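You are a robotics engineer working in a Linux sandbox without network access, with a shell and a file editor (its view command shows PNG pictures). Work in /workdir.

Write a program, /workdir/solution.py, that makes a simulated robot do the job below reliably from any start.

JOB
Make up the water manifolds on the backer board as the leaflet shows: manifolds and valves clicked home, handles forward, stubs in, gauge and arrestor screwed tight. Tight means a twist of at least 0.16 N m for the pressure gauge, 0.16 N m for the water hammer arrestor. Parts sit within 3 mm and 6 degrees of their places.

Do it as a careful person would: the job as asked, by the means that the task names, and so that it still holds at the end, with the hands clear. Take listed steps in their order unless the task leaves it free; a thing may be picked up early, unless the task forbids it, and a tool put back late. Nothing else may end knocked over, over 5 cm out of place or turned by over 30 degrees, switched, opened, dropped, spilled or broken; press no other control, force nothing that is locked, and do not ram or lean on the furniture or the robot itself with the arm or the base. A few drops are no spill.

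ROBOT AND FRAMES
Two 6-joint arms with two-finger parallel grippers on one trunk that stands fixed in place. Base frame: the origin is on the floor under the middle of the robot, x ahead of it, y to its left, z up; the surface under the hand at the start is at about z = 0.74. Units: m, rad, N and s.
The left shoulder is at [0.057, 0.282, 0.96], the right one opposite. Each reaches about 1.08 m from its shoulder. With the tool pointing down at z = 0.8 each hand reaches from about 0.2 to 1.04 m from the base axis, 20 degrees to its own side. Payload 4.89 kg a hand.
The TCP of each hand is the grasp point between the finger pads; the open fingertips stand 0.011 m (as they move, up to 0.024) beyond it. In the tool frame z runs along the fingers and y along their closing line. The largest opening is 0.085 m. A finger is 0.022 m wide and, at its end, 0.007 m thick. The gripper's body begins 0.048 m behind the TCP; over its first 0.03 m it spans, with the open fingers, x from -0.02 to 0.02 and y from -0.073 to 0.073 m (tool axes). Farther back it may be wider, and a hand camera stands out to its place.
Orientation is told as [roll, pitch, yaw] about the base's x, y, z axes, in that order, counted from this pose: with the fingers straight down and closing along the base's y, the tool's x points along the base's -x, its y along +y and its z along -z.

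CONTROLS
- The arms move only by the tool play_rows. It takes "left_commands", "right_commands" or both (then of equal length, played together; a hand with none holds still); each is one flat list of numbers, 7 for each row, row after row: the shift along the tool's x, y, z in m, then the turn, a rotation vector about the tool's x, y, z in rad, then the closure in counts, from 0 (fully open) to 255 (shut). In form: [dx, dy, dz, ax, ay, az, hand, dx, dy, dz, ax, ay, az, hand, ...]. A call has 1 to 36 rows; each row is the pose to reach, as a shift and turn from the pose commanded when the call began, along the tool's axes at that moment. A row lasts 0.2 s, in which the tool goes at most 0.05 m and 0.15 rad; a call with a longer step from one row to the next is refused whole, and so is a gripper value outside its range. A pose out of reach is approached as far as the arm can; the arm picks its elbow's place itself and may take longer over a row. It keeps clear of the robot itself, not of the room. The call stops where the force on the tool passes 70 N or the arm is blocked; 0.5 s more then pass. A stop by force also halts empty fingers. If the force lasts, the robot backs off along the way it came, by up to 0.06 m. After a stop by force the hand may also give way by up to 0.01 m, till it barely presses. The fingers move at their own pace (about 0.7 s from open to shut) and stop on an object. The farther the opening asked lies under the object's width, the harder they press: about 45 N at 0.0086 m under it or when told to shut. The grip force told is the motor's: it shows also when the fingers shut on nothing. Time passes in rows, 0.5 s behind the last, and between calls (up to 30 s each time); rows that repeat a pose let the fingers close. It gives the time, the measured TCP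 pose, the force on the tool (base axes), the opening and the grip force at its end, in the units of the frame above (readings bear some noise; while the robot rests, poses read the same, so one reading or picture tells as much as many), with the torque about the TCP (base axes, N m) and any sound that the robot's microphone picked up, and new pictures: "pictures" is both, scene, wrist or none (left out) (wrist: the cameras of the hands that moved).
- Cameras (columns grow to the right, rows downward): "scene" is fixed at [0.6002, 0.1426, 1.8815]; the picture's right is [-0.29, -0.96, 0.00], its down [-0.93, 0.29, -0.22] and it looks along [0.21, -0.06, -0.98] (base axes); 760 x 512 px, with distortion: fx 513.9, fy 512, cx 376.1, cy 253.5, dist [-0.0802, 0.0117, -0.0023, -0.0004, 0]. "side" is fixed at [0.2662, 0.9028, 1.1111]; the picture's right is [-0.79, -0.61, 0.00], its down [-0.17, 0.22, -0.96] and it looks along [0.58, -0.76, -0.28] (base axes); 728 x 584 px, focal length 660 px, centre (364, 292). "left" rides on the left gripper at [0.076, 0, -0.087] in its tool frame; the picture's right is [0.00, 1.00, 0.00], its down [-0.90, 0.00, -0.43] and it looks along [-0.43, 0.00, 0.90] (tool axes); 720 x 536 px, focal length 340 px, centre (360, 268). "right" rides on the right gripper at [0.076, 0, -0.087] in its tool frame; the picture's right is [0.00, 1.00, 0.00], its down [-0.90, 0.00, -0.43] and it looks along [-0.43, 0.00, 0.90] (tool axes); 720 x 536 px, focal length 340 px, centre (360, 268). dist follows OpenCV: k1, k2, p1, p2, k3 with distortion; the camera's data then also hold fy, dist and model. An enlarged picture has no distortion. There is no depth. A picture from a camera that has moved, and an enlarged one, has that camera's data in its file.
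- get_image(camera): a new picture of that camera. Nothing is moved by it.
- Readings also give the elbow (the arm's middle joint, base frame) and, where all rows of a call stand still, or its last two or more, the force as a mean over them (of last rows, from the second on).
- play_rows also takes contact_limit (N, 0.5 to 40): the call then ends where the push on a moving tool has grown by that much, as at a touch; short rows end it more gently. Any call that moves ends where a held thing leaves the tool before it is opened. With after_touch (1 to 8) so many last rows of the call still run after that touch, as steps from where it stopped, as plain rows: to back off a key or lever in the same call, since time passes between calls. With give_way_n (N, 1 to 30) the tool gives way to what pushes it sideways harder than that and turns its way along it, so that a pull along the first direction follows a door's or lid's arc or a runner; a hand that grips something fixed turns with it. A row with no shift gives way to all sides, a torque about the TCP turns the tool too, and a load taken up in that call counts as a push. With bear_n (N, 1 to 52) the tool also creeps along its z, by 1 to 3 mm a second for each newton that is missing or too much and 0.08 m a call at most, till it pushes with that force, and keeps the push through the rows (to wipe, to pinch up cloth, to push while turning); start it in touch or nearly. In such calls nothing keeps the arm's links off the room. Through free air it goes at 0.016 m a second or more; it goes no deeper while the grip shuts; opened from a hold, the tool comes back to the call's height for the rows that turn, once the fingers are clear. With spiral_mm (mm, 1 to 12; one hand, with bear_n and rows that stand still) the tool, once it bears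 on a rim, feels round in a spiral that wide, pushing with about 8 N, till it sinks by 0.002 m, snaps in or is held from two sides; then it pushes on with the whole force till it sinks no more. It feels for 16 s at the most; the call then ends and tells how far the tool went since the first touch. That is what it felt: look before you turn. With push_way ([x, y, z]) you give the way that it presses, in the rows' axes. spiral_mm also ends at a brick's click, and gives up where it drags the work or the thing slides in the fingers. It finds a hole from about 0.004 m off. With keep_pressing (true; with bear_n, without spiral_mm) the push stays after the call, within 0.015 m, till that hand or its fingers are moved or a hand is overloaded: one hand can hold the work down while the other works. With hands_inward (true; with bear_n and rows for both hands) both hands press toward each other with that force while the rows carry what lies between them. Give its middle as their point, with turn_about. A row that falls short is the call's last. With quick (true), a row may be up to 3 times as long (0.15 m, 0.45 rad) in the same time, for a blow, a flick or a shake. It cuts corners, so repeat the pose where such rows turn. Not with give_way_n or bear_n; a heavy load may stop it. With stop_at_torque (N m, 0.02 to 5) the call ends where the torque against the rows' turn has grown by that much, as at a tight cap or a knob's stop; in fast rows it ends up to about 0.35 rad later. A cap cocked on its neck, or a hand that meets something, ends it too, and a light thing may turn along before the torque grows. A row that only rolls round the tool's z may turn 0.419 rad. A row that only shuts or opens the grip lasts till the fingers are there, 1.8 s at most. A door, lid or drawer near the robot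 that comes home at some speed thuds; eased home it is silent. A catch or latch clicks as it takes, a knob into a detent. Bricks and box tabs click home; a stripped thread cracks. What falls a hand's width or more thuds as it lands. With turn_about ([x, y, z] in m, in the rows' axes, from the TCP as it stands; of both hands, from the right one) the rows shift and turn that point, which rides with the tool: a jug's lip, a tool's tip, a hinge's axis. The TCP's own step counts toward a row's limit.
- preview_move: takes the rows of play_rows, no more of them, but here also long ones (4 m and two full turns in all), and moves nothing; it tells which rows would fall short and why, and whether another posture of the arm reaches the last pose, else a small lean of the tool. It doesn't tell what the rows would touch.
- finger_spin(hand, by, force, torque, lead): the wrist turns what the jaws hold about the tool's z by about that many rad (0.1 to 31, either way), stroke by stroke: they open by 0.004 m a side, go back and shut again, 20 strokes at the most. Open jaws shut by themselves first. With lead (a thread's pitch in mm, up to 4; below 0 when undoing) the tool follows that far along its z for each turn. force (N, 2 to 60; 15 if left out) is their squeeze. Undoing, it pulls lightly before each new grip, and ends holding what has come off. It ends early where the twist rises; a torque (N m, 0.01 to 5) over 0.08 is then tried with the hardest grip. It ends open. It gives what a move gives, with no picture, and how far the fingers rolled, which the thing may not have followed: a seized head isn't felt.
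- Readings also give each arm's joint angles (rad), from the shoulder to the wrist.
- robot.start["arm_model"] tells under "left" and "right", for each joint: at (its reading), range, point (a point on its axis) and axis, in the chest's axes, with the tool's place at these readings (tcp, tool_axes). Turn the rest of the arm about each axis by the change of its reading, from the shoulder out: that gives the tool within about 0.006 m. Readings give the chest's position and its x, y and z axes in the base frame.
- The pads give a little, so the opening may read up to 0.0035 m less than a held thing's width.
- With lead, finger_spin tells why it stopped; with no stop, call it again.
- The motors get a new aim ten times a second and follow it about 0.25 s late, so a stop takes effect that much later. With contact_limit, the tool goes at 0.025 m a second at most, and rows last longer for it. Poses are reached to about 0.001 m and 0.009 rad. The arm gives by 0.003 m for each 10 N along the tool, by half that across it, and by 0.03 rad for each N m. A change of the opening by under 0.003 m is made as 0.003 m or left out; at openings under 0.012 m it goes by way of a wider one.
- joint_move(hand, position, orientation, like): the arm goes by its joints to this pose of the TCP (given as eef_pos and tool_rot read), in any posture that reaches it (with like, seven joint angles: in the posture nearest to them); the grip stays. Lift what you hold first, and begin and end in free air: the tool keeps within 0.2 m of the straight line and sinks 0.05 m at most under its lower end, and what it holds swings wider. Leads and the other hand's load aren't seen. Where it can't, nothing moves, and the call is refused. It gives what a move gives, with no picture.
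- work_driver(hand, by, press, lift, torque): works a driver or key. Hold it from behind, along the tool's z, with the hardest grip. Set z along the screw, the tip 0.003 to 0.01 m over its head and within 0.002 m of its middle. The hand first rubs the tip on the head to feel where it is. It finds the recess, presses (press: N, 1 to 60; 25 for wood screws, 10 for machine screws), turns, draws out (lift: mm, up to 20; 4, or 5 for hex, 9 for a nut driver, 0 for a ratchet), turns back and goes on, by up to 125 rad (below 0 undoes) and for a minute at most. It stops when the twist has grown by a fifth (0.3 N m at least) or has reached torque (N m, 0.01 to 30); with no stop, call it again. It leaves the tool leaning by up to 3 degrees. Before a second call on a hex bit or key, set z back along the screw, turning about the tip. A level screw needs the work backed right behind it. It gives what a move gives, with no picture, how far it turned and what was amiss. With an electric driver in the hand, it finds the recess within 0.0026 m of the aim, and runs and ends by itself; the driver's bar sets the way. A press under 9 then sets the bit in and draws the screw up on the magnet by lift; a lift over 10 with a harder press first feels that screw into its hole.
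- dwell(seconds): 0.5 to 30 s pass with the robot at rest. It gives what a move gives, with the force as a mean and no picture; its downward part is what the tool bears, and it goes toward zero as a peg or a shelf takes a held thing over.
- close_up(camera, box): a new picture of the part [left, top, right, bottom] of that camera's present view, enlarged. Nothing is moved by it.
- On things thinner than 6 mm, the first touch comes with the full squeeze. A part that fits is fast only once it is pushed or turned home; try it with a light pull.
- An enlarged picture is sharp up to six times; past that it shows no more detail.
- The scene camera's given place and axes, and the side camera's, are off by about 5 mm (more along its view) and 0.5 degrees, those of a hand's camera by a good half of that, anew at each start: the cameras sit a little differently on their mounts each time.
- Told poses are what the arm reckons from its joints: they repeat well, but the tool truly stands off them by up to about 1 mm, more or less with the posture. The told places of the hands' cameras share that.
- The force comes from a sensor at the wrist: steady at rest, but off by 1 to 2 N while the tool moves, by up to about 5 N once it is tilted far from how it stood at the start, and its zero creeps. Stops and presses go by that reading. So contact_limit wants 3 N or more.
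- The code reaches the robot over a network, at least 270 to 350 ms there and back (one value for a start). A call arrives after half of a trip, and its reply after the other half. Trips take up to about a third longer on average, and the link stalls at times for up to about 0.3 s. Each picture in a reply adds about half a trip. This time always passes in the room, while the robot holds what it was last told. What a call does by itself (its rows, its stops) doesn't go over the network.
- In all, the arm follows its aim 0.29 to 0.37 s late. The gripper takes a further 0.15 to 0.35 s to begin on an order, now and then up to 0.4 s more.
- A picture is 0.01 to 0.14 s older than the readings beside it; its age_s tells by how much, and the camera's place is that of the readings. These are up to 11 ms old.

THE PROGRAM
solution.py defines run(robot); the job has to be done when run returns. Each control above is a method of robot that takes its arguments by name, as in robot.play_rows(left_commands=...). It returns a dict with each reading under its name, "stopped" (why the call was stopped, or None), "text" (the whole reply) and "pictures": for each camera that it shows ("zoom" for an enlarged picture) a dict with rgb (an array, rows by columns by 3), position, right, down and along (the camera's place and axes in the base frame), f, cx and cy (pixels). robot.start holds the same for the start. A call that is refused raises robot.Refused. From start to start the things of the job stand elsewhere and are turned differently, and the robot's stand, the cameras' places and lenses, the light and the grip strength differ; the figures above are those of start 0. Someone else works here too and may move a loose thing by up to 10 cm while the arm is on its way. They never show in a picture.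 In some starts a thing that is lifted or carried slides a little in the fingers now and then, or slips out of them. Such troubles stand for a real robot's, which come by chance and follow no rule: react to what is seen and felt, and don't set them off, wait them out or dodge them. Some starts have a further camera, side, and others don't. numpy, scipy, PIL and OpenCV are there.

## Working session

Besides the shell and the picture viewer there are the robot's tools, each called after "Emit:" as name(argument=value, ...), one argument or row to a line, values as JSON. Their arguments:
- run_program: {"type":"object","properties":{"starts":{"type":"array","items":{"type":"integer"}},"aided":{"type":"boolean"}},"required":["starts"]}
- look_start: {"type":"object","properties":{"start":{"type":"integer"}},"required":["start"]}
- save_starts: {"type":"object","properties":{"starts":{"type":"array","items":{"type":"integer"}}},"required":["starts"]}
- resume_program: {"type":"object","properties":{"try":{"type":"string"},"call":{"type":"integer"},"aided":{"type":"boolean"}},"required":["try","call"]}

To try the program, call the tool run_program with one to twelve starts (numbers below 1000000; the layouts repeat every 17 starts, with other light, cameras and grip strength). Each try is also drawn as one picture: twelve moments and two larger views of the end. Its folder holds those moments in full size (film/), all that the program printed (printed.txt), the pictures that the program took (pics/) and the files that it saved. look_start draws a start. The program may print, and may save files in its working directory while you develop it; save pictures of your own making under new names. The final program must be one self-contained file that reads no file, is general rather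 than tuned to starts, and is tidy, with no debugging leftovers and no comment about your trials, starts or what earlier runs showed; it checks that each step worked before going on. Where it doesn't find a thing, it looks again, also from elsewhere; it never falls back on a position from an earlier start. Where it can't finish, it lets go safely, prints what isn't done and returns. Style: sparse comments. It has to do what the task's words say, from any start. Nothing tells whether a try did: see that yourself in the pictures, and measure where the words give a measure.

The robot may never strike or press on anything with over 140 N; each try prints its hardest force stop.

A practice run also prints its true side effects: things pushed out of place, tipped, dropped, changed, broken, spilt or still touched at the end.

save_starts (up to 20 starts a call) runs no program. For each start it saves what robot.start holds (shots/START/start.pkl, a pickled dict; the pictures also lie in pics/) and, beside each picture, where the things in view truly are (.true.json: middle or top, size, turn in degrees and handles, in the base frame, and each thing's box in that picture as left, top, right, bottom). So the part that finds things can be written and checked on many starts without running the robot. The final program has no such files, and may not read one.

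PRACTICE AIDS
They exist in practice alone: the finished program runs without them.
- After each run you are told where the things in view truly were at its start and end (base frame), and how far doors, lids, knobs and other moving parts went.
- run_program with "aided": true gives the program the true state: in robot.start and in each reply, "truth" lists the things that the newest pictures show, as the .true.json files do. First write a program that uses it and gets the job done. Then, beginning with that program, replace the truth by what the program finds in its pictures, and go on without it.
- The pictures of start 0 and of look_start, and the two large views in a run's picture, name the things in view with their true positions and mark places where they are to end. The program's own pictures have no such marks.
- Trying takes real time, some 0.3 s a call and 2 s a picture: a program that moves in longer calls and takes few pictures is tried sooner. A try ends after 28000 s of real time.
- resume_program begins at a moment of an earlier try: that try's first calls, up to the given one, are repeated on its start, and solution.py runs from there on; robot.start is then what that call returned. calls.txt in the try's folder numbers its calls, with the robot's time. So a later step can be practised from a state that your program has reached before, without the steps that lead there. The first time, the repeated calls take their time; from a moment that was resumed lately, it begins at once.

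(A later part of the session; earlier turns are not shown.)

```bash
cd /workdir; cat src/d_arm* src/e_things* src/f_terrain*
```

```text
# ---------------------------------------------------------------- one arm

JOINT_LOW = np.array([-1.6, -1.2, 0.2, -0.9, 0.4, -2.88])
JOINT_HIGH = np.array([0.98, 1.8, 2.5, 4.4, np.pi - 0.4, 2.88])
FULL_WIDTH = 0.085
SHUT = 0.0


def paced(path, pace=1.0):
    """Row poses along a fine path, easing in and out."""
    moves = inv(path[:-1]) @ path[1:]
    load = np.maximum(norm(moves[:, :3, 3], axis=1) / 0.046, norm(rotvec(moves), axis=1) / 0.138) / pace
    along = np.r_[0, np.cumsum(load + 1e-9)]
    for count in itertools.count(1):
        k = np.arange(count)
        speed = np.minimum(np.minimum(0.45 * (k + 1), 0.3 * (count - k)), 1)
        if speed.sum() >= along[-1]:
            break
    place = np.interp(np.cumsum(speed) / speed.sum() * along[-1], along, np.arange(len(path)))
    index = np.minimum(place.astype(int), len(path) - 2)
    return [between(path[i], path[i + 1], p - i) for i, p in zip(index, place)]


class Arm:
    def __init__(self, robot, name):
        self.robot, self.name, self.side = robot, name, 1 if name == 'left' else -1
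        model = robot.start['arm_model'][name]
        points, axes = np.array(model['point']), np.array(model['axis'])
        self.base = points[0] + np.round(robot.start['chest position'], 3)
        self.upper, self.fore = (norm(np.cross(points[b] - points[a], axes[1])) for a, b in ((1, 3), (3, 4)))
        self.offset, self.wrist = abs((points[5] - points[0]) @ axes[1]), abs((points[6] - points[5]) @ axes[5])
        self.hand = abs((model['tcp'] - points[5]) @ axes[6])
        self.home = shift([0.33, self.side * 0.3, 1.11]) @ DOWN
        self.heard, self.pops = '', 0
        self.note(robot.start)
        self.opening = FULL_WIDTH
        self.picture = robot.start['pictures'][name]
        self.camera_places = [inv(self.tool) @ camera_pose(self.picture)]
        self.mount = np.eye(4)
        self.held, self.in_hand = None, None

    def note(self, reply):
        self.reply = reply
        self.heard += str(reply.get('heard', ''))
        self.pops += str(reply.get('heard', '')).count('pop')
        axes = Rotation.from_euler('xyz', reply[self.name + '_tool_rot']).as_matrix()
        self.tool = pose(axes, reply[self.name + '_eef_pos']) @ DOWN
        self.width = reply[self.name + '_width']
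        self.force = np.array(reply.get(self.name + '_mean force', reply[self.name + '_wrist_force']))

    @property
    def told_camera(self):
        places = np.array(self.camera_places)
        return pose(Rotation.from_matrix(places[:, :3, :3]).mean().as_matrix(), places[:, :3, 3].mean(0))

    @property
    def camera(self):
        """The hand camera's place in the tool frame."""
        return self.told_camera @ self.mount

    def joints(self, T):
        """Joint angles for tool poses in the working posture, and whether they are within reach."""
        centre = T[..., :3, 3] - self.hand * T[..., :3, 2] - self.base
        out = np.maximum(np.hypot(centre[..., 0], centre[..., 1]), 2 * self.offset)
        heading = np.arctan2(centre[..., 1], centre[..., 0]) + self.side * np.arcsin(self.offset / out)
        local = turn(EZ, -heading) @ T
        pitch = np.arctan2(-local[..., 0, 2], -local[..., 2, 2])
        roll = np.arcsin(np.clip(local[..., 1, 2], -1, 1))
        r = np.sqrt(out ** 2 - self.offset ** 2) - self.wrist * np.cos(pitch)
        h = centre[..., 2] + self.wrist * np.sin(pitch)
        bend = np.clip((r * r + h * h - self.upper ** 2 - self.fore ** 2) / (2 * self.upper * self.fore), -1, 1)
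        elbow = np.arccos(bend)
        lift = np.arctan2(r, h) - np.arctan2(self.fore * np.sin(elbow), self.upper + self.fore * bend)
        rest = turn(EX, -roll) @ turn(EY, -pitch) @ local @ DOWN
        q = np.stack([-self.side * heading, lift, elbow, lift + elbow - pitch, np.pi / 2 + self.side * roll,
                      self.side * np.arctan2(rest[..., 1, 0], rest[..., 0, 0])], axis=-1)
        return q, ((q > JOINT_LOW) & (q < JOINT_HIGH)).all(-1)

    def links(self, q):
        """The tool's pose and the middles of the elbow and the three wrist joints."""
        q = np.moveaxis(q, -1, 0)
        upper = shift(self.base) @ turn(EZ, -self.side * q[0]) @ turn(EY, q[1])
        elbow = upper @ shift(self.upper * EZ) @ turn(EY, q[2])
        first = elbow @ shift(self.fore * EZ) @ turn(EY, -q[3])
        second = first @ shift(-self.side * self.offset * EY)
        third = second @ shift(self.wrist * EX) @ turn(EX, self.side * (q[4] - np.pi / 2))
        tool = third @ turn(EZ, self.side * q[5]) @ DOWN @ shift(self.hand * EZ)
        return tool, [joint[..., :3, 3] for joint in (elbow, first, second, third)]

    def leaned(self, T, angle):
        """Tool poses leaned about the TCP so that the wrist comes nearer."""
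        outward = unit((T[..., :3, 3] - self.base) * [1, 1, 0])
        return pose((spin(np.cross(outward, EZ) * angle) @ T)[..., :3, :3], T[..., :3, 3])

    def within_reach(self, T):
        poses = self.leaned(T, np.arange(0, 13, 2)[:, None] * DEG)
        return poses[self.joints(poses)[1].argmax()]

    def path(self, start, end, straight):
        """Tool poses from start to end, turning as the joints would."""
        a, b = self.joints(np.array([start, end]))[0]
        count = int(abs(b - a).sum() / 0.03) + 2
        tools = self.links(np.linspace(a, b, count))[0]
        if straight:
            tools[:, :3, 3] = np.linspace(start[:3, 3], end[:3, 3], count)
        tools[0], tools[-1] = start, end
        return tools

    def call(self, control, **arguments):
        """Runs one control; gives the reason for a stop, if any."""
        try:
            self.note(control(**arguments))
        except self.robot.Refused as refusal:
            raise Setback(f'a move was refused: {refusal}')
        return self.reply['stopped']

    def play(self, poses, opening=None, **options):
        if opening is not None:
            self.opening = opening
        closure = int(np.clip(round(255 * (1 - self.opening / FULL_WIDTH)), 0, 255))
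        start = self.tool
        for k in range(0, len(poses), 36):
            steps = inv(start) @ np.array(poses[k:k + 36])
            rows = np.c_[steps[:, :3, 3], rotvec(steps), np.full(len(steps), closure)]
            stopped = self.call(self.robot.play_rows, **{self.name + '_commands': rows.ravel().tolist()}, **options)
            if self.held and 'left the tool' in str(stopped):
                self.call(self.robot.play_rows, **{self.name + '_commands': [0, 0, 0, 0, 0, 0, closure] * 5})
            if self.held and self.width < 5 * MM:
                part, self.held = self.held, None
                part.left_at(self.tool @ self.in_hand)
                raise Lost(part, 'slipped out')
            if stopped:
                return stopped
            start = start @ steps[-1]

    def glide(self, goal, pace=1.0, **options):
        goal = self.within_reach(goal)
        return self.play(paced(between(self.tool, goal, np.linspace(0, 1, 9)), pace) + [goal], **options)

    def creep(self, offset, limit=4):
        """Moves slowly until it touches something."""
        count = int(norm(offset) / (1.3 * MM)) + 1
        return self.play(shift(np.outer(np.arange(1, count + 1) / count, offset)) @ self.tool, contact_limit=limit)

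    def bear(self, force, rows=10, **options):
        way = -self.tool[2, :3]
        self.play([self.tool] * rows, bear_n=force, push_way=way.tolist(), **options)

    def unload(self, idle):
        """Takes back the push that the arm still has on the work."""
        for _ in range(4):
            push, along = self.force - idle, self.tool[:3, 2]
            if norm(push) < 4.5:
                break
            self.play([shift(0.16 * MM * (push + (push @ along) * along)) @ self.tool] * 2)

    def grip(self, opening):
        self.play([self.tool], opening)
        self.play([self.tool])


# ---------------------------------------------------------------- the things on the bench

BENCH_WIDTH, BLOCK_TOP, STUB_HEIGHT = 1.235, 36 * MM, 57 * MM
HOLES = np.array([(x, y, 0) for x in (-55, 0, 55) for y in (-27.5, 27.5)]) * MM
UPRIGHT, LYING = np.eye(4), turn(EY, -90 * DEG)
RESTING = np.r_[1.5 * DEG, 1.5 * DEG, 10 * DEG, 8 * MM, 8 * MM, 1 * MM]
ANYHOW = np.r_[[10 * DEG] * 3, [8 * MM] * 3]
ON_BOARD = np.r_[0.3 * DEG, 0.3 * DEG, 2 * DEG, 4 * MM, 4 * MM, 1 * MM]
FOUND, LIKELY, SURE = 0.52, 0.62, 0.72
Hold = collections.namedtuple('Hold', 'at width cost frame rolls firm', defaults=(0, UPRIGHT, 24, True))


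class Kind:
    """A sort of thing: its shape, how it lies as a rule and after a fall, and where it can be gripped."""

    def __init__(self, name, shape, stuff, rests=(UPRIGHT,), falls=(), holds=(), sort=None):
        self.name, self.shape, self.stuff, self.holds, self.sort = name, shape, stuff, holds, sort
        self.round = sort in ('screw', 'stub')
        self.twins = (UPRIGHT, DOWN) if sort in ('valve', 'stub') else (UPRIGHT,)
        self.rests, self.falls = ([self.rested(R) for R in poses] for poses in (rests, falls))

    def rested(self, T):
        """The same attitude, resting on the plane z = 0 over the origin."""
        T = pose(T[:3, :3], np.zeros(3)) @ shift(-self.shape.middle)
        return shift(-apply(T, self.shape.corners)[:, 2].min() * EZ) @ T

    def nearest(self, T, like):
        """Of the poses that come to the same as T, the one most like the given one."""
        T = max((T @ twin for twin in self.twins), key=lambda U: np.sum(U[:3, :3] * like[:3, :3]))
        R = inv(T) @ like
        return T @ turn(EZ, self.round * np.arctan2(R[1, 0] - R[0, 1], R[0, 0] + R[1, 1]))

    def guesses(self, stuffs, rest, floor, area):
        """Resting poses that put the thing's telling colour on a spot of that colour."""
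        shape = self.shape
        yaws = np.arange(0, 2 * np.pi, np.clip(7 * MM / shape.radius, 3 * DEG, 15 * DEG))
        pitch = max(7 * MM, shape.radius / 20)
        if self.round and abs(rest[2, 2]) > 0.99:
            yaws, pitch = yaws[:1], 2.5 * MM
        upward = np.where(shape.skin_stuff == self.stuff, shape.skin_normal @ rest[2, :3], -2)
        own = apply(rest, shape.skin[upward > upward.max() - 0.4])
        own = own[own[:, 2] > own[:, 2].max() - 12 * MM]
        anchor = own[norm(own - own.mean(0), axis=1).argmin()]
        spots = stuffs.spots(self.stuff, floor + anchor[2], pitch, area)
        return (shift(spots)[:, None] @ turn(EZ, yaws) @ shift(-anchor) @ rest).reshape(-1, 4, 4)

    def search(self, view, floor, area, count=1, known=(), terrain=None):
        """Up to `count` things of this kind as (pose, sureness). With a terrain they may have fallen on it."""
        shape = self.shape
        stuffs = StuffMap(view, np.r_[np.mean(area, axis=0), floor], known, np.clip(shape.radius / 30, 1 * MM, 3 * MM))
        ways = itertools.product(self.rests + self.falls * bool(terrain), np.arange(4 if terrain else 1) * 17.5 * MM)
        poses = []
        for rest, height in ways:
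            batch = self.guesses(stuffs, rest, floor + height, area)
            if terrain and len(batch):
                room = terrain.room(terrain.fine, apply(batch, shape.skin[:40]))
                batch = batch[(room < 10 * MM) & ((room > -12 * MM) | (height == 0))]
            if len(batch) > 3000:
                batch = batch[np.argsort(-stuffs.score(shape, batch, 12))[:max(3000, len(batch) // 20)]]
            poses.append(batch)
        poses = np.concatenate(poses)
        return self.best(poses, view, stuffs, count, known, bool(terrain)) if len(poses) else []

    def best(self, poses, view, stuffs, count, known, fallen):
        shape, found = self.shape, []
        scores, middles = stuffs.score(shape, poses, 60), apply(poses, shape.middle)
        spread = np.r_[np.array([fallen, fallen, 1]) * 5 * MM / shape.radius, 4 * MM, 4 * MM, 0]
        for tries in range(count + 8):
            if scores.max() < 0.1 or sum(sure > SURE for _, sure in found) >= count and tries > count:
                break
            here, tried = norm((middles - middles[scores.argmax()])[:, :2], axis=1) < 30 * MM, []
            while len(tried) < 4 and (scores * here).max() > 0.05:
                T = poses[(scores * here).argmax()]
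                alike = np.max([np.einsum('nij,ij->n', poses[:, :3, :3], (T @ twin)[:3, :3]) for twin in self.twins], 0)
                scores[here & (alike > 2.3)] = 0
                T = polish(shape, T, [stuffs], spread, 4, 50)[0]
                tried.append(self.refine(T, [view], ANYHOW if fallen else RESTING, known, True))
            scores[here] = 0
            T, sure = max(tried, key=lambda pair: pair[1])
            sure *= 0.6 + 0.4 * ramp(in_sight(shape, T, view, known)[1], 0.2, 0.6)
            rivals = [pair for pair in found if norm(apply(T, shape.middle) - apply(pair[0], shape.middle)) < 0.025]
            if sure > max([FOUND] + [other for _, other in rivals]):
                found = [pair for pair in found if not any(pair is rival for rival in rivals)] + [(T, sure)]
        return sorted(found, key=lambda pair: -pair[1])[:count]

    def refine(self, T, views, spread, blockers=(), loose=False):
        """The fitted pose and how sure that is, from 0 to 1. A loose valve's handle may be on any side."""
        def fitted(start):
            T, support = fit(self.shape, start, views, spread, blockers)
            return T, np.sqrt(support * colour_match(self.shape, T, views, blockers))

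        tried = [fitted(T @ R) for R in turn(EZ, np.arange(3 if self.sort == 'screw' else 1) * 20 * DEG)]
        if self.sort == 'valve' and loose and FOUND / 2 < tried[0][1] < SURE + 0.08:
            T = tried[0][0]
            turned = [about(T[:3, 3], turn(EZ, np.pi)) @ T, *T @ turn(EZ, np.arange(1, 18) * 20 * DEG)]
            T, sure = fitted(max(turned, key=lambda T: colour_match(self.shape, T, views, blockers)))
            tried.append((T, sure - 0.03))
        return max(tried, key=lambda pair: pair[1])

    def relocate(self, T, views, spread, blockers=(), loose=False):
        """Like refine, but reaches farther where the first fit is poor."""
        best = self.refine(T, views, spread, blockers, loose)
        if best[1] < SURE + 0.1:
            maps = [StuffMap(view, apply(T, self.shape.middle), blockers) for view in views]
            reach = np.r_[np.minimum(spread[:3], 7 * MM / self.shape.radius), spread[3:]]
            other = self.refine(polish(self.shape, T, maps, reach)[0], views, spread, blockers, loose)
            best = other if other[1] > best[1] + 0.02 else best
        return best


class Thing:
    def __init__(self, kind):
        self.kind, self.shape, self.name = kind, kind.shape, kind.name
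        self.T = self.place = self.columns = self.handled = None
        self.pushed_from = []

    def left_at(self, T):
        self.T = self.handled = T

    def seen_at(self, T):
        """Takes a sighting over. Of two like ends, the top is the one that it was; parts are laid out with x up."""
        if self.handled is not None:
            T = self.kind.nearest(T, self.handled)
        elif T[2, 0] < -0.5:
            T = T @ self.kind.twins[-1]
        if self.kind.round and abs(T[2, 2]) < 0.95:
            T = T @ turn(EZ, np.arctan2(T[2, 1], T[2, 0]))
        self.T, self.handled = T, None if self.handled is None else T

    @property
    def middle(self):
        return apply(self.T, self.shape.middle)

    @property
    def body(self):
        return self.shape, self.T


def make_kinds():
    """All kinds, the easiest to recognise first."""
    def lying(rolls, slopes):
        return [turn(EY, slope * DEG) @ LYING @ turn(EZ, roll * DEG) for roll in rolls for slope in slopes]

    colours, sides = ((BLUE, 'cold'), (RED, 'hot')), turn(EX, np.array([-90, 90]) * DEG)
    kinds = {'board': Kind('backer board', board_shape(), BLUE),
             'leaflet': Kind('leaflet', leaflet_shape(), WOOD),
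             'block': Kind('stub block', Shape([(box((-86, 86), (-56, 56), (0, 36)), WOOD)], 8), WOOD)}
    for colour, word in colours:
        middle = LENGTH[colour] / 2 - 5
        holds = [Hold((middle + x, 0, 15), 26, abs(x) / 50, rolls=2) for x in (0, -25, 25)]
        holds += [Hold((middle + x, 0, 13), 26, 0.5, side, 2) for side in sides for x in (-28, 28)]
        holds.append(Hold((middle, 0, 47), 16, 1.5))
        kinds['manifold', colour] = Kind(word + ' manifold', manifold_shape(colour), colour, [UPRIGHT, *sides],
                                         turn(EX, np.array([-120, -55, 55, 120]) * DEG), holds, 'manifold')
    for colour, word in colours:
        holds = [Hold((0, 0, 21), 25, 0, turn(EZ, 22.5 * DEG), 8), Hold((0, 0, 21), 26.3, 0.2, firm=False),
                 Hold((0, 0, -21), 26.3, 0.2, DOWN, firm=False), Hold((0, 0, 0), 26.3, 2, rolls=12, firm=False),
                 *(Hold((0, 0, 0), 64, 3, side, 2, False) for side in sides)]
        kinds['valve', colour] = Kind(word + ' valve', valve_shape(colour), colour, [UPRIGHT, *lying([8], [0])],
                                      lying([35, 62, 90], [0]) + lying([8, -35, -75], [-26, 26]), holds, 'valve')
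    holds = [Hold((0, 0, 50), 28), Hold((0, 0, 32), 28, 0.15), Hold((0, 0, 68), 28, 0.6),
             Hold((0, 0, 7), 23, 3, DOWN, firm=False)]
    kinds['arrestor'] = Kind('water hammer arrestor', arrestor_shape(), COPPER, [UPRIGHT, LYING],
                             [DOWN, *lying([0], [-22, 22])], holds, 'screw')
    kinds['gauge'] = Kind('pressure gauge', gauge_shape(), WHITE, falls=lying([0], [55]),
                          holds=[Hold((0, 0, 32), 43), Hold((0, 0, 7), 23, 3, firm=False)], sort='screw')
    kinds['fallen gauge'] = Kind('pressure gauge', gauge_shape(), BRASS, [LYING, DOWN], lying([0], [-25, 25]),
                                 sort='screw')
    for colour, word in colours:
        holds = [Hold((0, 0, z * end[2, 2]), 16, cost, end, rolls, z == 28) for end in (UPRIGHT, DOWN)
                 for z, cost, rolls in ((28, 0, 24), (42, 2, 24), (35, 2, 2), (21, 1, 2), (14, 1, 2), (7, 1, 2), (0, 1, 2))]
        kinds['stub', colour] = Kind(word + ' stub', stub_shape(colour), colour, [UPRIGHT, LYING],
                                     lying([0], [20, 45]), holds, 'stub')
        kinds['stub top', colour] = Kind(word + ' stub', stub_shape(colour, -21), colour, sort='stub')
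    return kinds


def grid(xs, ys, z):
    x, y = np.meshgrid(xs, ys, indexing='ij')
    return np.stack([x, y, np.full(x.shape, z)], axis=-1)


def bench_tint(views, top, bodies):
    """The bench top's colour in these views of one camera."""
    points, colours = grid(np.arange(0.6, 1.0, 0.006), np.arange(-0.5, 0.55, 0.006), top).reshape(-1, 3), []
    for view in views:
        seen = points[view.holds(view.project(points))]
        colours += [view.colours(view.project(seen[None]))[0][~view.hidden(seen, bodies)]] if len(seen) else []
    colours = np.vstack([*colours, np.zeros((0, 3))])
    return np.median(colours if len(colours) > 50 else views[0].levels[3].reshape(-1, 3), axis=0)


def find_edges(view, top):
    """The bench's front, right and left edges."""
    def rise(points):
        uv = view.project(points)
        rgb = np.log(view.colours(uv, view.level(points[0, 0], 4 * MM)) + 4)
        warm = np.ma.masked_array(2 * (rgb[..., 0] - rgb[..., 2]) + rgb[..., 1], ~view.holds(uv))
        steps = np.ma.median(np.clip(warm[6:] - warm[:-6], -0.8, 0.8), axis=1).filled(0)
        return np.pad(ndimage.uniform_filter1d(steps, 5), 3)
    xs, ys = np.arange(0.3, 0.72, 0.003), np.arange(-0.8, -0.42, 0.003)
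    front = xs[rise(grid(xs, np.arange(-0.48, 0.48, 0.01), top)).argmax()]
    ends = [rise(grid(np.arange(0.04, 0.45, 0.01) + front, ys + d, top).swapaxes(0, 1)) for d in (0, BENCH_WIDTH)]
    right = ys[(ends[0] - ends[1]).argmax()]
    return front, right, right + BENCH_WIDTH


def find_leaflet(view, top, known):
    """Matches the pattern of the leaflet's drawings and blank margins."""
    def sheet_points(patches):
        rng = np.random.default_rng(0)
        points = [rng.uniform((u0, v0, 0), (u1, v1, 0), (int(np.sqrt((u1 - u0) * (v1 - v0)) / 3), 3))
                  for u0, u1, v0, v1 in patches]
        return apply(LEAFLET_LEAN, np.vstack(points) * MM)
    stuffs = StuffMap(view, np.array([1.0, 0, top]), size=3 * MM)
    grey = view.levels[int(np.log2(stuffs.scale))][..., 1] + 1
    paper = cv2.morphologyEx(grey, cv2.MORPH_CLOSE, np.ones((35, 35)))
    stuffs.map[..., BLACK] = cv2.blur(ramp(grey / paper, 0.8, 0.5), (3, 3))
    for shape, T in known:
        stuffs.blank(stuffs.open, apply(T, shape.corners))
    ink, blank = sheet_points(LEAFLET_INK), sheet_points(LEAFLET_BLANK)

    def score(poses):
        (dark, seen), (soiled, clear) = (stuffs.read(apply(poses, points), BLACK) for points in (ink, blank))
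        return np.where(seen, dark, 0.35).mean(-1) - np.where(clear, soiled, 0.15).mean(-1)

    best, span = shift([1.0, 0, top]) @ turn(EZ, -90 * DEG), np.array([0.3, 0.3, 30 * DEG])
    for count in (41, 11, 11):
        steps = np.linspace(-1, 1, count)
        places = shift(grid(steps * span[0], steps * span[1], 0).reshape(-1, 3))
        poses = np.array([places @ best @ turn(EZ, yaw) for yaw in np.linspace(-1, 1, 11) * span[2]])
        scores = np.array([score(row) for row in poses])
        best, span = poses.reshape(-1, 4, 4)[scores.argmax()], span * [4 / count, 4 / count, 0.3]
    return best if scores.max() > 0.25 else None


# ---------------------------------------------------------------- obstacles

ARM_RADIUS = 0.078


class Terrain:
    """Heights of everything on the bench, with growing margins: fine, coarse, ample and wide (for the arm)."""
    CELL, LOW, CELLS = 2 * MM, np.array([0.1, -0.9]), (700, 900)

    def __init__(self, things, top, wall, cramped=False):
        self.wall = wall
        self.fine = np.full(self.CELLS, top + 1 * MM, np.float32)
        for thing in things:
            for cells, heights in self.columns(thing):
                self.fine[cells] = np.maximum(self.fine[cells], heights)
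        self.coarse = self.widened(self.fine, 1) if cramped else self.widened(self.fine, 4) + 5 * MM
        self.ample = self.widened(self.fine, 9) + 16 * MM

    def wide(self):
        spread = norm(grid(*[np.arange(-9, 10) * 4 * self.CELL] * 2, 0), axis=-1)
        ball = np.where(spread < ARM_RADIUS, np.sqrt(abs(ARM_RADIUS ** 2 - spread ** 2)), -1)
        heights = ndimage.grey_dilation(self.widened(self.fine, 2)[2::4, 2::4], structure=ball)
        return heights.repeat(4, 0).repeat(4, 1)

    @staticmethod
    def widened(heights, cells):
        return cv2.dilate(heights, np.ones((2 * cells + 1,) * 2, np.uint8))

    def columns(self, thing):
        if thing.columns is None or thing.columns[0] is not thing.T:
            patches = []
            for corners, planes in zip(thing.shape.solids, thing.shape.planes):
                corners, planes = apply(thing.T, corners)[:, :2], planes @ inv(thing.T)
                low, high = self.cell(corners.min(0) - 4 * MM), self.cell(corners.max(0) + 4 * MM) + 1
                points = grid(*(self.LOW[k] + self.CELL * np.arange(low[k], high[k]) for k in (0, 1)), 0)
                margin = (2.5 - 1.5 * abs(planes[:, 2])) * MM
                up = np.where(abs(planes[:, 2]) < 1e-4, 1e-4, planes[:, 2])
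                z = (margin - points @ planes[:, :3].T - planes[:, 3]) / up
                roof, floor = z[..., up > 0].min(-1), z[..., up < 0].max(-1)
                patches.append((np.s_[low[0]:high[0], low[1]:high[1]], np.where(roof > floor, roof, 0)))
            thing.columns = thing.T, patches
        return thing.columns[1]

    def cell(self, xy):
        return np.clip(((xy - self.LOW) / self.CELL + 0.5).astype(int), 0, np.array(self.CELLS) - 1)

    def height(self, heights, points):
        cell = self.cell(points[..., :2])
        return heights[cell[..., 0], cell[..., 1]]

    def room(self, heights, points):
        """The least clearance of each set of points."""
        return np.minimum(points[..., 2] - self.height(heights, points), points[..., 1] - self.wall).min(-1)


@functools.cache
def gripper_points(width):
    """Points on the pads, on the linkage behind them and on the rest of the hand."""
    shape = gripper_shape(width)
    points = np.vstack([shape.corners, shape.skin, shape.edge_at])
    tip = fingertip(width * MM)

    def thinned(points, pitch):
        return points[np.sort(np.unique((points / pitch).round(), axis=0, return_index=True)[1])]
    near = np.vstack([points[points[:, 2] > tip - 0.001], points[points[:, 2] > tip - 0.036]])
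    return thinned(near, 4.5 * MM), thinned(points[points[:, 2] <= tip - 0.036], 16 * MM)


def segment_distance(points, a, b):
    way = (b - a)[..., None, :]
    along = np.clip(((points - a[..., None, :]) * way).sum(-1) / (way * way).sum(-1), 0, 1)
    return norm(points - a[..., None, :] - along[..., None] * way, axis=-1).min(-1)


def arm_room(arm, tools, terrain, give=0.0):
    """Clearance of wrist and forearm from the room and from the robot itself; and what is in reach."""
    q, reachable = arm.joints(tools)
    elbow, first, second, third = arm.links(q)[1]
    aside = second - first
    forearm = [elbow + share * (first - elbow) for share in np.arange(0, 1, 0.125)]
    wrist = [first - 0.15 * aside, first + 0.5 * aside, second, (second + third) / 2, third]
    balls = np.stack([elbow + aside, elbow + 0.5 * aside, *forearm, *wrist], axis=-2)
    hand = apply(tools, np.array([[0, 0, 0], [0, 0.06, -0.05], [0, -0.06, -0.05], [0.08, 0, -0.1], [0, 0, -0.13]]))
    everything = np.concatenate([balls[..., -len(wrist):, :], hand], axis=-2)
    parked = apply(arm.home, np.array([[0, 0, -0.02], [0, 0, -0.27]])) * [1, -1, 1]
    trunk = np.maximum(everything[..., 0] - 0.29, everything[..., 2] - 1.12).min(-1)
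    own = np.min([trunk, segment_distance(hand, elbow, first) - 0.085, segment_distance(everything, *parked) - 0.17], 0)
    room = np.minimum(terrain.room(terrain.wide, balls), balls[..., 1].min(-1) - terrain.wall - 0.06)
    return np.minimum(room, own + give), reachable


def hand_room(tools, opening, terrain):
    """Clearance of the gripper at work, with the fingers allowed close to things."""
    pads, body = gripper_points(round(opening / MM))
    return np.minimum(terrain.room(terrain.fine, apply(tools, pads)), terrain.room(terrain.coarse, apply(tools, body)))
```

```bash
cd /workdir; cat src/g_bench*
```

```text
# ---------------------------------------------------------------- what is where, and getting about

# Ways round obstacles: how far up, how far back towards the shoulder, and whether the tool is set upright.
DETOURS = ((0, 0, 0), (0.03, 0, 0), (0.06, 0, 0), (0.1, 0.02, 0), (0.04, 0.1, 0), (0.15, 0.08, 0), (0.1, 0.2, 0),
           (0.25, 0.25, 0), (0.05, 0, 1), (0.12, 0.03, 1), (0.2, 0.15, 1))


class Seat:
    """Where a part belongs, in the board's frame, and the seat of the part that it goes on."""

    def __init__(self, kind, colour, x, z, host=None):
        self.kind, self.host, self.part = kind, host, None
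        self.fast, self.done, self.patience = False, False, 36
        self.place = shift(np.array([INLET_END + x, ROW[colour], CLIP_FLOOR + z]) * MM)


def make_seats(kinds):
    """All seats, in the leaflet's order."""
    manifolds = {colour: Seat(kinds['manifold', colour], colour, 0, 0) for colour in (BLUE, RED)}
    screws = [Seat(kinds[key], colour, LENGTH[colour] - 30, BOSS_TOP + 1, manifolds[colour])
              for key, colour in (('arrestor', RED), ('gauge', BLUE))]
    outlets = [(colour, x) for colour in manifolds for x in OUTLETS[colour]]
    valves = [Seat(kinds['valve', colour], colour, x, 67, manifolds[colour]) for colour, x in outlets]
    stubs = [Seat(kinds['stub', colour], colour, x, 123, valve) for (colour, x), valve in zip(outlets, valves)]
    return [*manifolds.values(), *screws, *valves, *stubs]


class Bench:
    def __init__(self, robot):
        self.robot, self.top = robot, 0.74
        self.arms = [Arm(robot, 'left'), Arm(robot, 'right')]
        self.kinds = make_kinds()
        self.board, self.leaflet, self.block = (Thing(self.kinds[key]) for key in ('board', 'leaflet', 'block'))
        self.seats = make_seats(self.kinds)
        self.parts = [Thing(seat.kind) for seat in self.seats]
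        self.front, self.right, self.left = 0.4, -0.7, 0.7
        self.tints, self.scene_mount = {}, np.eye(4)
        self.bad_spots, self.failures, self.cramped = [], [], False

    def things(self, *without):
        held = [arm.held for arm in self.arms]
        return [thing for thing in (self.board, self.leaflet, self.block, *self.parts)
                if thing.T is not None and thing not in without and thing not in held]

    def loose(self):
        return [part for part in self.parts if part.place is None]

    def mounted(self):
        return [part for part in self.parts if part.place is not None]

    def missing(self):
        return [part for part in self.loose() if part.T is None]

    def open_seats(self, kind):
        return [self.board.T @ seat.place for seat in self.seats if seat.kind is kind and seat.part is None
                and self.board.T is not None and (seat.host is None or seat.host.part)]

    def bodies(self, *without):
        return [thing.body for thing in self.things(*without)]

    def terrain(self, *without):
        return Terrain(self.things(*without), self.top, self.right - 0.055, self.cramped)

    def levelled(self, T):
        return shift([T[0, 3], T[1, 3], self.top]) @ turn(EZ, np.arctan2(T[1, 0], T[0, 0]))

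    def move_board(self, T):
        self.board.T = self.levelled(T)
        for part in self.mounted():
            part.T = self.board.T @ part.place

    def free_room(self, arm, tools, terrain, heights, width):
        """Clearance of the arm and of what it carries; and what is in reach."""
        points = np.vstack(gripper_points(round(width / MM)))
        room, reachable = arm_room(arm, tools, terrain, 0.012)
        if arm.held:
            shape = arm.held.shape
            points = np.vstack([points, apply(arm.in_hand, np.vstack([shape.skin[:250], shape.corners[::5]]))])
        return np.minimum(room, terrain.room(heights, apply(tools, points))), reachable

    def route(self, arm, goal, width):
        """The legs of a free way to the goal, as low and as direct as may be. A load stays over the bench."""
        terrain, ends = self.terrain(), np.array([arm.tool, goal])
        brink = min(self.front + 0.05, *ends[:, 0, 3]) - 0.01 if arm.held else 0

        def detour(T, up, back, upright):
            T = about(T[:3, 3], swing(T[:3, 2], -EZ)) @ T if upright else T
            for more in (0, 0.02, 0.05, 0.1) * (up > 0):
                via = arm.within_reach(shift(up * EZ - (back + more) * unit((T[:3, 3] - arm.base) * [1, 1, 0])) @ T)
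                if arm.joints(via)[1]:
                    return via
            return T

        @functools.cache
        def leg(a, b, margin):
            heights = getattr(terrain, margin)
            least = np.minimum(self.free_room(arm, ends, terrain, heights, width)[0] - 1.5 * MM, 0)
            for straight in (True, False):
                path = arm.path(vias[a], vias[b], straight)
                near = norm(path[:, None, :3, 3] - ends[:, :3, 3], axis=2)
                room, reachable = self.free_room(arm, path, terrain, heights, width)
                reachable = (reachable | (near < 0.02).any(1)) & (path[:, 0, 3] > brink)
                if reachable.all() and (room >= ((near < 0.045) * least).min(1)).all():
                    return [path]
            return None

        vias = {(k, way): detour(ends[k], *way) for k in (0, 1) for way in DETOURS}
        for margin in ('ample', 'coarse'):
            for one, two in sorted(itertools.product(DETOURS, repeat=2), key=np.sum):
                stops = list(dict.fromkeys([(0, DETOURS[0]), (0, one), (1, two), (1, DETOURS[0])]))
                if all(leg(a, b, margin) for a, b in zip(stops, stops[1:])):
                    return [leg(a, b, margin)[0] for a, b in zip(stops, stops[1:])]
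        raise Blocked(f'there is no free way for the {arm.name} hand')

    def travel(self, arm, goal, opening=None):
        if goal is not arm.home:
            self.park(self.arms[arm is self.arms[0]])
        goal = arm.within_reach(goal)
        for _ in range(3):
            legs = self.route(arm, goal, max(arm.width, opening or 0))
            stopped = arm.play([row for path in legs for row in paced(path, 0.7 if arm.held else 1)] + [goal], opening)
            far, turned = gap(arm.tool, goal)
            if stopped or far < 8 * MM and turned < 3 * DEG:
                break
        if far > 8 * MM or turned > 3 * DEG:
            raise Blocked(f'the {arm.name} hand did not get there ({stopped})')

    def back_out(self, arm):
        way = unit(unit((arm.home - arm.tool)[:3, 3]) + EZ) if arm.tool[2, 3] > self.top + 0.2 else EZ
        arm.glide(shift(0.04 * way) @ arm.tool, contact_limit=8)

    def park(self, arm):
        for _ in range(7):
            if gap(arm.tool, arm.home)[0] < 0.02:
                return
            try:
                return self.travel(arm, arm.home)
            except Blocked:
                self.back_out(arm)
        raise Setback(f'the {arm.name} hand cannot get clear')


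# ---------------------------------------------------------------- looking

class Lookout(Bench):
    def enlarge(self, camera, picture, points, aim=np.eye(4)):
        """An enlarged picture around these points, given how the camera has moved since `picture`."""
        local = apply(inv(aim @ camera_pose(picture)), points)
        local[:, 2] = np.maximum(local[:, 2], 0.02)
        lens = np.array([[picture['f'], 0, picture['cx']], [0, picture.get('fy', picture['f']), picture['cy']], EZ])
        uv = cv2.projectPoints(local, np.zeros(3), np.zeros(3), lens, picture.get('dist', np.zeros(5)))[0][:, 0]
        size = np.array(picture['rgb'].shape[1::-1])
        uv = np.clip(uv, 0, size)
        half = size / 2 * np.clip((np.ptp(uv, axis=0) / size).max(), 1 / 5, 1)
        middle = np.clip((uv.min(0) + uv.max(0)) / 2, half, size - half)
        corners = np.r_[middle - half, middle + half].round().astype(int).tolist()
        return self.robot.close_up(camera=camera, box=corners)['pictures']['zoom']

    def hand_view(self, arm, points, margin=0.015):
        points = (np.asarray(points)[:, None] + margin * np.vstack([np.eye(3), -np.eye(3)])).reshape(-1, 3)
        picture = self.enlarge(arm.name, arm.picture, points, arm.tool @ arm.camera @ inv(camera_pose(arm.picture)))
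        view = View(picture, self.tints.get(arm.name), arm.mount)
        arm.camera_places.append(inv(arm.tool) @ view.told)
        arm.tool = view.told @ inv(arm.told_camera)
        view.blockers = [(gripper_shape(round(arm.width / MM)), arm.tool)]
        if view.tint is None:
            view.tint = bench_tint([view], self.top, self.bodies())
        return view

    def scene_view(self):
        """The whole bench from the scene camera, in enlarged tiles, with both hands out of the way."""
        for arm in self.arms:
            self.park(arm)
        whole = self.robot.start['pictures']['scene']
        xs, ys = np.linspace(0.4, 1.15, 3), np.linspace(-0.72, 0.75, 5)
        tiles = [grid(xs[i:i + 2] + [-0.02, 0.02], ys[j:j + 2] + [-0.02, 0.02], self.top).reshape(-1, 3)
                 for i in range(2) for j in range(4)]
        bench = grid([0.35, 1.45], [-0.82, 0.82], self.top).reshape(-1, 3)
        local = apply(inv(camera_pose(whole)), bench)
        picture = stitched([self.enlarge('scene', whole, points) for points in (bench, *tiles)],
                           local[:, :2] / local[:, 2:], 1100)
        view = View(picture, None, self.scene_mount)
        view.tint = bench_tint([view], self.top, self.bodies())
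        view.blockers = [(gripper_shape(round(arm.width / MM)), arm.tool) for arm in self.arms]
        return view

    def go_and_look(self, arm, target, distance, heading=0, tilt=0):
        """Brings the hand's camera to look at a point; heading and tilt are wishes, counted from the arm's own."""
        headings, tilts, scales = (a.ravel() for a in np.meshgrid(
            np.arange(-180, 180, 15) * DEG, np.arange(-30, 61, 15) * DEG, [1, 1.25, 1.6]))
        tools = turn(EZ, headings) @ turn(EY, -tilts) @ DOWN
        aim = apply(arm.camera, np.outer(scales * distance, unit([0, -0.13, 1])))
        tools[:, :3, 3] = target - np.einsum('nij,nj->ni', tools[:, :3, :3], aim)
        terrain = self.terrain()
        room, reachable = self.free_room(arm, tools, terrain, terrain.ample, FULL_WIDTH)
        off = np.angle(np.exp(1j * (headings - np.arctan2(*(target - arm.base)[1::-1]) + arm.side * heading)))
        cost = np.where(reachable & (room > 0.01), abs(off) + abs(tilts - tilt) + scales, np.inf)
        if cost.min() == np.inf:
            raise Setback(f'the {arm.name} hand finds no place to look from')
        self.travel(arm, tools[cost.argmin()], FULL_WIDTH)

    def calibrate(self, arm):
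        """Finds how the hand's camera really sits, from several views of the board. Gives the board's pose."""
        board, views = self.board, []
        for heading, tilt in np.array([(0, 20), (70, -10), (0, -20), (-70, 10), (-140, -15)]) * DEG:
            self.go_and_look(arm, board.middle + 0.05 * arm.side * EY, 0.3, heading, tilt)
            views.append(self.hand_view(arm, apply(board.T, board.shape.corners)))
        tint, others = bench_tint(views, self.top, self.bodies()), self.bodies(board)
        for view in views:
            view.tint = tint
        T = board.kind.relocate(board.T, views[1:3], RESTING, others)[0]
        T, mount = fit_mount(board.shape, self.levelled(T), views, arm.mount, others)
        agreement = [board.kind.refine(T, [view], RESTING / 20, others)[1] for view in views]
        log('calibrate', arm.name, T[:3, 3] * 1e3, mount[:3, 3] * 1e3, rotvec(mount) / DEG, np.array(agreement))
        if np.sort(agreement)[1] < FOUND:
            raise Lost(board)
        arm.mount, self.tints[arm.name] = mount, tint
        return self.levelled(T)

    def get_bearings(self):
        """Calibrates both hand cameras, then the scene camera against them."""
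        seen = self.board.T
        for arm in self.arms:
            if arm.name not in self.tints:
                T = self.calibrate(arm)
                for thing in self.things():
                    thing.T = T @ inv(seen) @ thing.T
                scene = camera_pose(self.robot.start['pictures']['scene'])
                self.scene_mount, seen = inv(scene) @ T @ inv(seen) @ scene @ self.scene_mount, T

    def bench_area(self):
        return np.array([[self.front - 0.02, self.right - 0.02], [self.front + 0.75, self.left + 0.02]])

    def area_round(self, point, radius):
        return np.clip(point[:2] + np.array([[-radius], [radius]]), *self.bench_area())

    def assembly(self, mounted):
        """The board with these parts on it, as one kind of thing."""
        solids = list(zip(self.board.shape.solids, self.board.shape.stuff))
        solids += [(apply(part.place, corners), stuff) for part in mounted
                   for corners, stuff in zip(part.shape.solids, part.shape.stuff)]
        return Kind(self.board.name, Shape(solids, 6), BLUE) if mounted else self.board.kind

    def find_board(self, view, area):
        mounted = self.mounted()
        for T, _ in self.assembly(mounted).search(view, self.top, area, 1, self.bodies(self.board, *mounted)):
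            self.move_board(T)
            return True
        return False

    def check_board(self, arm):
        """Corrects the board's pose from a wide view; tells whether it was made out."""
        manifolds = [part for part in self.mounted() if part.kind.sort == 'manifold']
        view = self.hand_view(arm, apply(self.board.T, self.board.shape.corners))
        if arm.held:
            view.blockers.append((arm.held.shape, arm.tool @ arm.in_hand))
        T, sure = self.assembly(manifolds).relocate(self.board.T, [view], ON_BOARD, self.bodies(self.board, *manifolds))
        log('host', 'assembly', sure, (T - self.board.T)[:3, 3] * 1e3, rotvec(T @ inv(self.board.T)) / DEG, view=view, body=(self.assembly(manifolds).shape, T))
        if sure > FOUND:
            self.move_board(T)
        return sure > FOUND

    def settled(self, shape, T, sure, view, bodies):
        """A thing that is seen just over the bench top lies on it; one that is seen deep in something is doubtful."""
        low, ray = apply(T, shape.corners)[:, 2].min() - self.top, T[:3, 3] - view.eye
        T = shift(-ray * low / ray[2]) @ T if low < 6 * MM else T
        depth = -min([low] + [other.distance(apply(inv(U) @ T, shape.skin[:100])).min() for other, U in bodies])
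        return T, sure - 0.15 * ramp(depth, 6 * MM, 16 * MM)

    def find_parts(self, kind, count, view, area, fallen, known):
        """Up to `count` loose parts of a kind as (pose, sureness)."""
        ways, bodies = [(kind, self.top, None)], [thing.body for thing in known]
        if kind.sort == 'stub':
            ways = [(self.kinds['stub top', kind.stuff], self.top + BLOCK_TOP, None)] + ways * fallen
        found = []
        if fallen:
            terrain = Terrain(known, self.top, -np.inf)
            ways.append((kind, self.top, terrain))
            ways += [(self.kinds['fallen gauge'], self.top, terrain)] * (kind is self.kinds['gauge'])
            found = [kind.relocate(T, [view], ANYHOW, bodies) for T in self.open_seats(kind)]
            found = [(T, sure - 0.1) for T, sure in found if sure > SURE]
        for way, floor, terrain in ways:
            found += [self.settled(way.shape, T, sure - 0.05 * bool(terrain), view, bodies)
                      for T, sure in way.search(view, floor, area, count, bodies, terrain)]
        best = []
        for T, sure in sorted(found, key=lambda pair: -pair[1]):
            if all(norm(apply(T, kind.shape.middle) - apply(U, kind.shape.middle)) > 0.025 for U, _ in best):
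                best.append((T, sure))
        return best[:count]

    def spot(self, view, area, fallen, least):
        """Looks for the missing parts in one view; gives the places of doubtful sightings."""
        if self.leaflet.T is None:
            self.leaflet.T = find_leaflet(view, self.top, self.bodies())
        doubts = []
        for kind in self.kinds.values():
            wanted = [part for part in self.missing() if part.kind is kind]
            found = self.find_parts(kind, len(wanted), view, area, fallen, self.things()) if wanted else []
            log('spot', kind.name, len(wanted), *[(T[:3, 3] * 1e3, sure) for T, sure in found]) if wanted else 0
            for T, sure in found:
                if sure > least:
                    wanted.sort(key=lambda part: 0.2 if part.handled is None else gap(part.handled, T)[0])
                    wanted.pop(0).seen_at(T)
                else:
                    doubts.append(apply(T, kind.shape.middle))
        self.place_block()
        return doubts

    def place_block(self):
        """Puts the block's holes under the stubs that stand in it."""
        stubs = [part for part in self.loose() if part.T is not None and part.kind.sort == 'stub'
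                 and abs(part.T[2, 2]) > 0.96 and part.handled is None]
        if len(stubs) >= 2:
            at = np.array([part.middle * [1, 1, 0] for part in stubs])
            poses = (shift(at)[:, None, None] @ turn(EZ, np.arange(90) * 2 * DEG)[:, None] @ shift(-HOLES)).reshape(-1, 4, 4)
            miss = norm(apply(poses, HOLES)[:, :, None] - at, axis=-1).min(1).clip(0, 0.02).sum(1)
            if self.block.T is not None:
                miss += 0.1 * norm(poses[:, :2, 3] - self.block.T[:2, 3], axis=1)
            self.block.T = self.levelled(poses[miss.argmin()])
            holes = apply(self.block.T, HOLES + STUB_HEIGHT * EZ)
            for part in stubs:
                off = norm(holes - part.middle, axis=1)
                if 5 * MM < off.min() < 20 * MM:
                    part.T = shift(holes[off.argmin()])

    def look_about(self, hints):
        """Hand camera views with their areas: first of the hinted places, then all over the bench."""
        stations = grid(self.front + np.array([0.12, 0.4]), np.linspace(self.left - 0.15, self.right + 0.15, 5), 0)
        stations = list(stations.swapaxes(0, 1).reshape(-1, 3))
        for points, heading, tilt in ((hints, 0, 15), (hints, 90, 0), (stations, 0, 15), (stations, 90, 0)):
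            for point in points:
                point = np.r_[point[:2], self.top]
                for arm in self.arms[::1 if point[1] > 0 else -1]:
                    try:
                        self.go_and_look(arm, point, 0.33, heading * DEG, tilt * DEG)
                    except Setback:
                        continue
                    yield self.hand_view(arm, [point], 0.3), self.area_round(point, 0.25)
                    break

    def survey(self, lost=()):
        """Checks what is known against the scene camera and looks for the rest, with the hands if need be."""
        view, first = self.scene_view(), self.board.T is None
        if first:
            self.front, self.right, self.left = find_edges(view, self.top)
        lost = list(lost)
        for thing in (self.board, *self.loose()):
            if thing.T is not None and thing not in lost:
                T, sure = thing.kind.refine(thing.T, [view], RESTING, self.bodies(thing, *lost))
                lost += [thing] * bool(sure < FOUND - 0.1 or gap(T, thing.T)[0] > 10 * MM)
        hints = [thing.middle for thing in lost if thing.T is not None]
        for part in set(lost) & set(self.loose()):
            part.T = None
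        located = not (first or self.board in lost) or self.find_board(view, self.bench_area())
        doubts = self.spot(view, self.bench_area(), False, LIKELY if first else SURE)
        if not first:
            doubts = self.spot(view, self.bench_area(), True, SURE)
        log('survey', [thing.name for thing in lost], [thing.name for thing in self.missing()], view=view, bodies=self.bodies(self.leaflet))
        if not located and not any(self.find_board(*sight) for sight in self.look_about(hints)):
            raise Stuck('the backer board is not found')
        self.get_bearings()
        if self.missing():
            for view, area in self.look_about(doubts + hints):
                self.spot(view, area, True, LIKELY)
                log('sweep', area.mean(0), [thing.name for thing in self.missing()], view=view, bodies=self.bodies(self.leaflet))
                if not self.missing():
                    break
```

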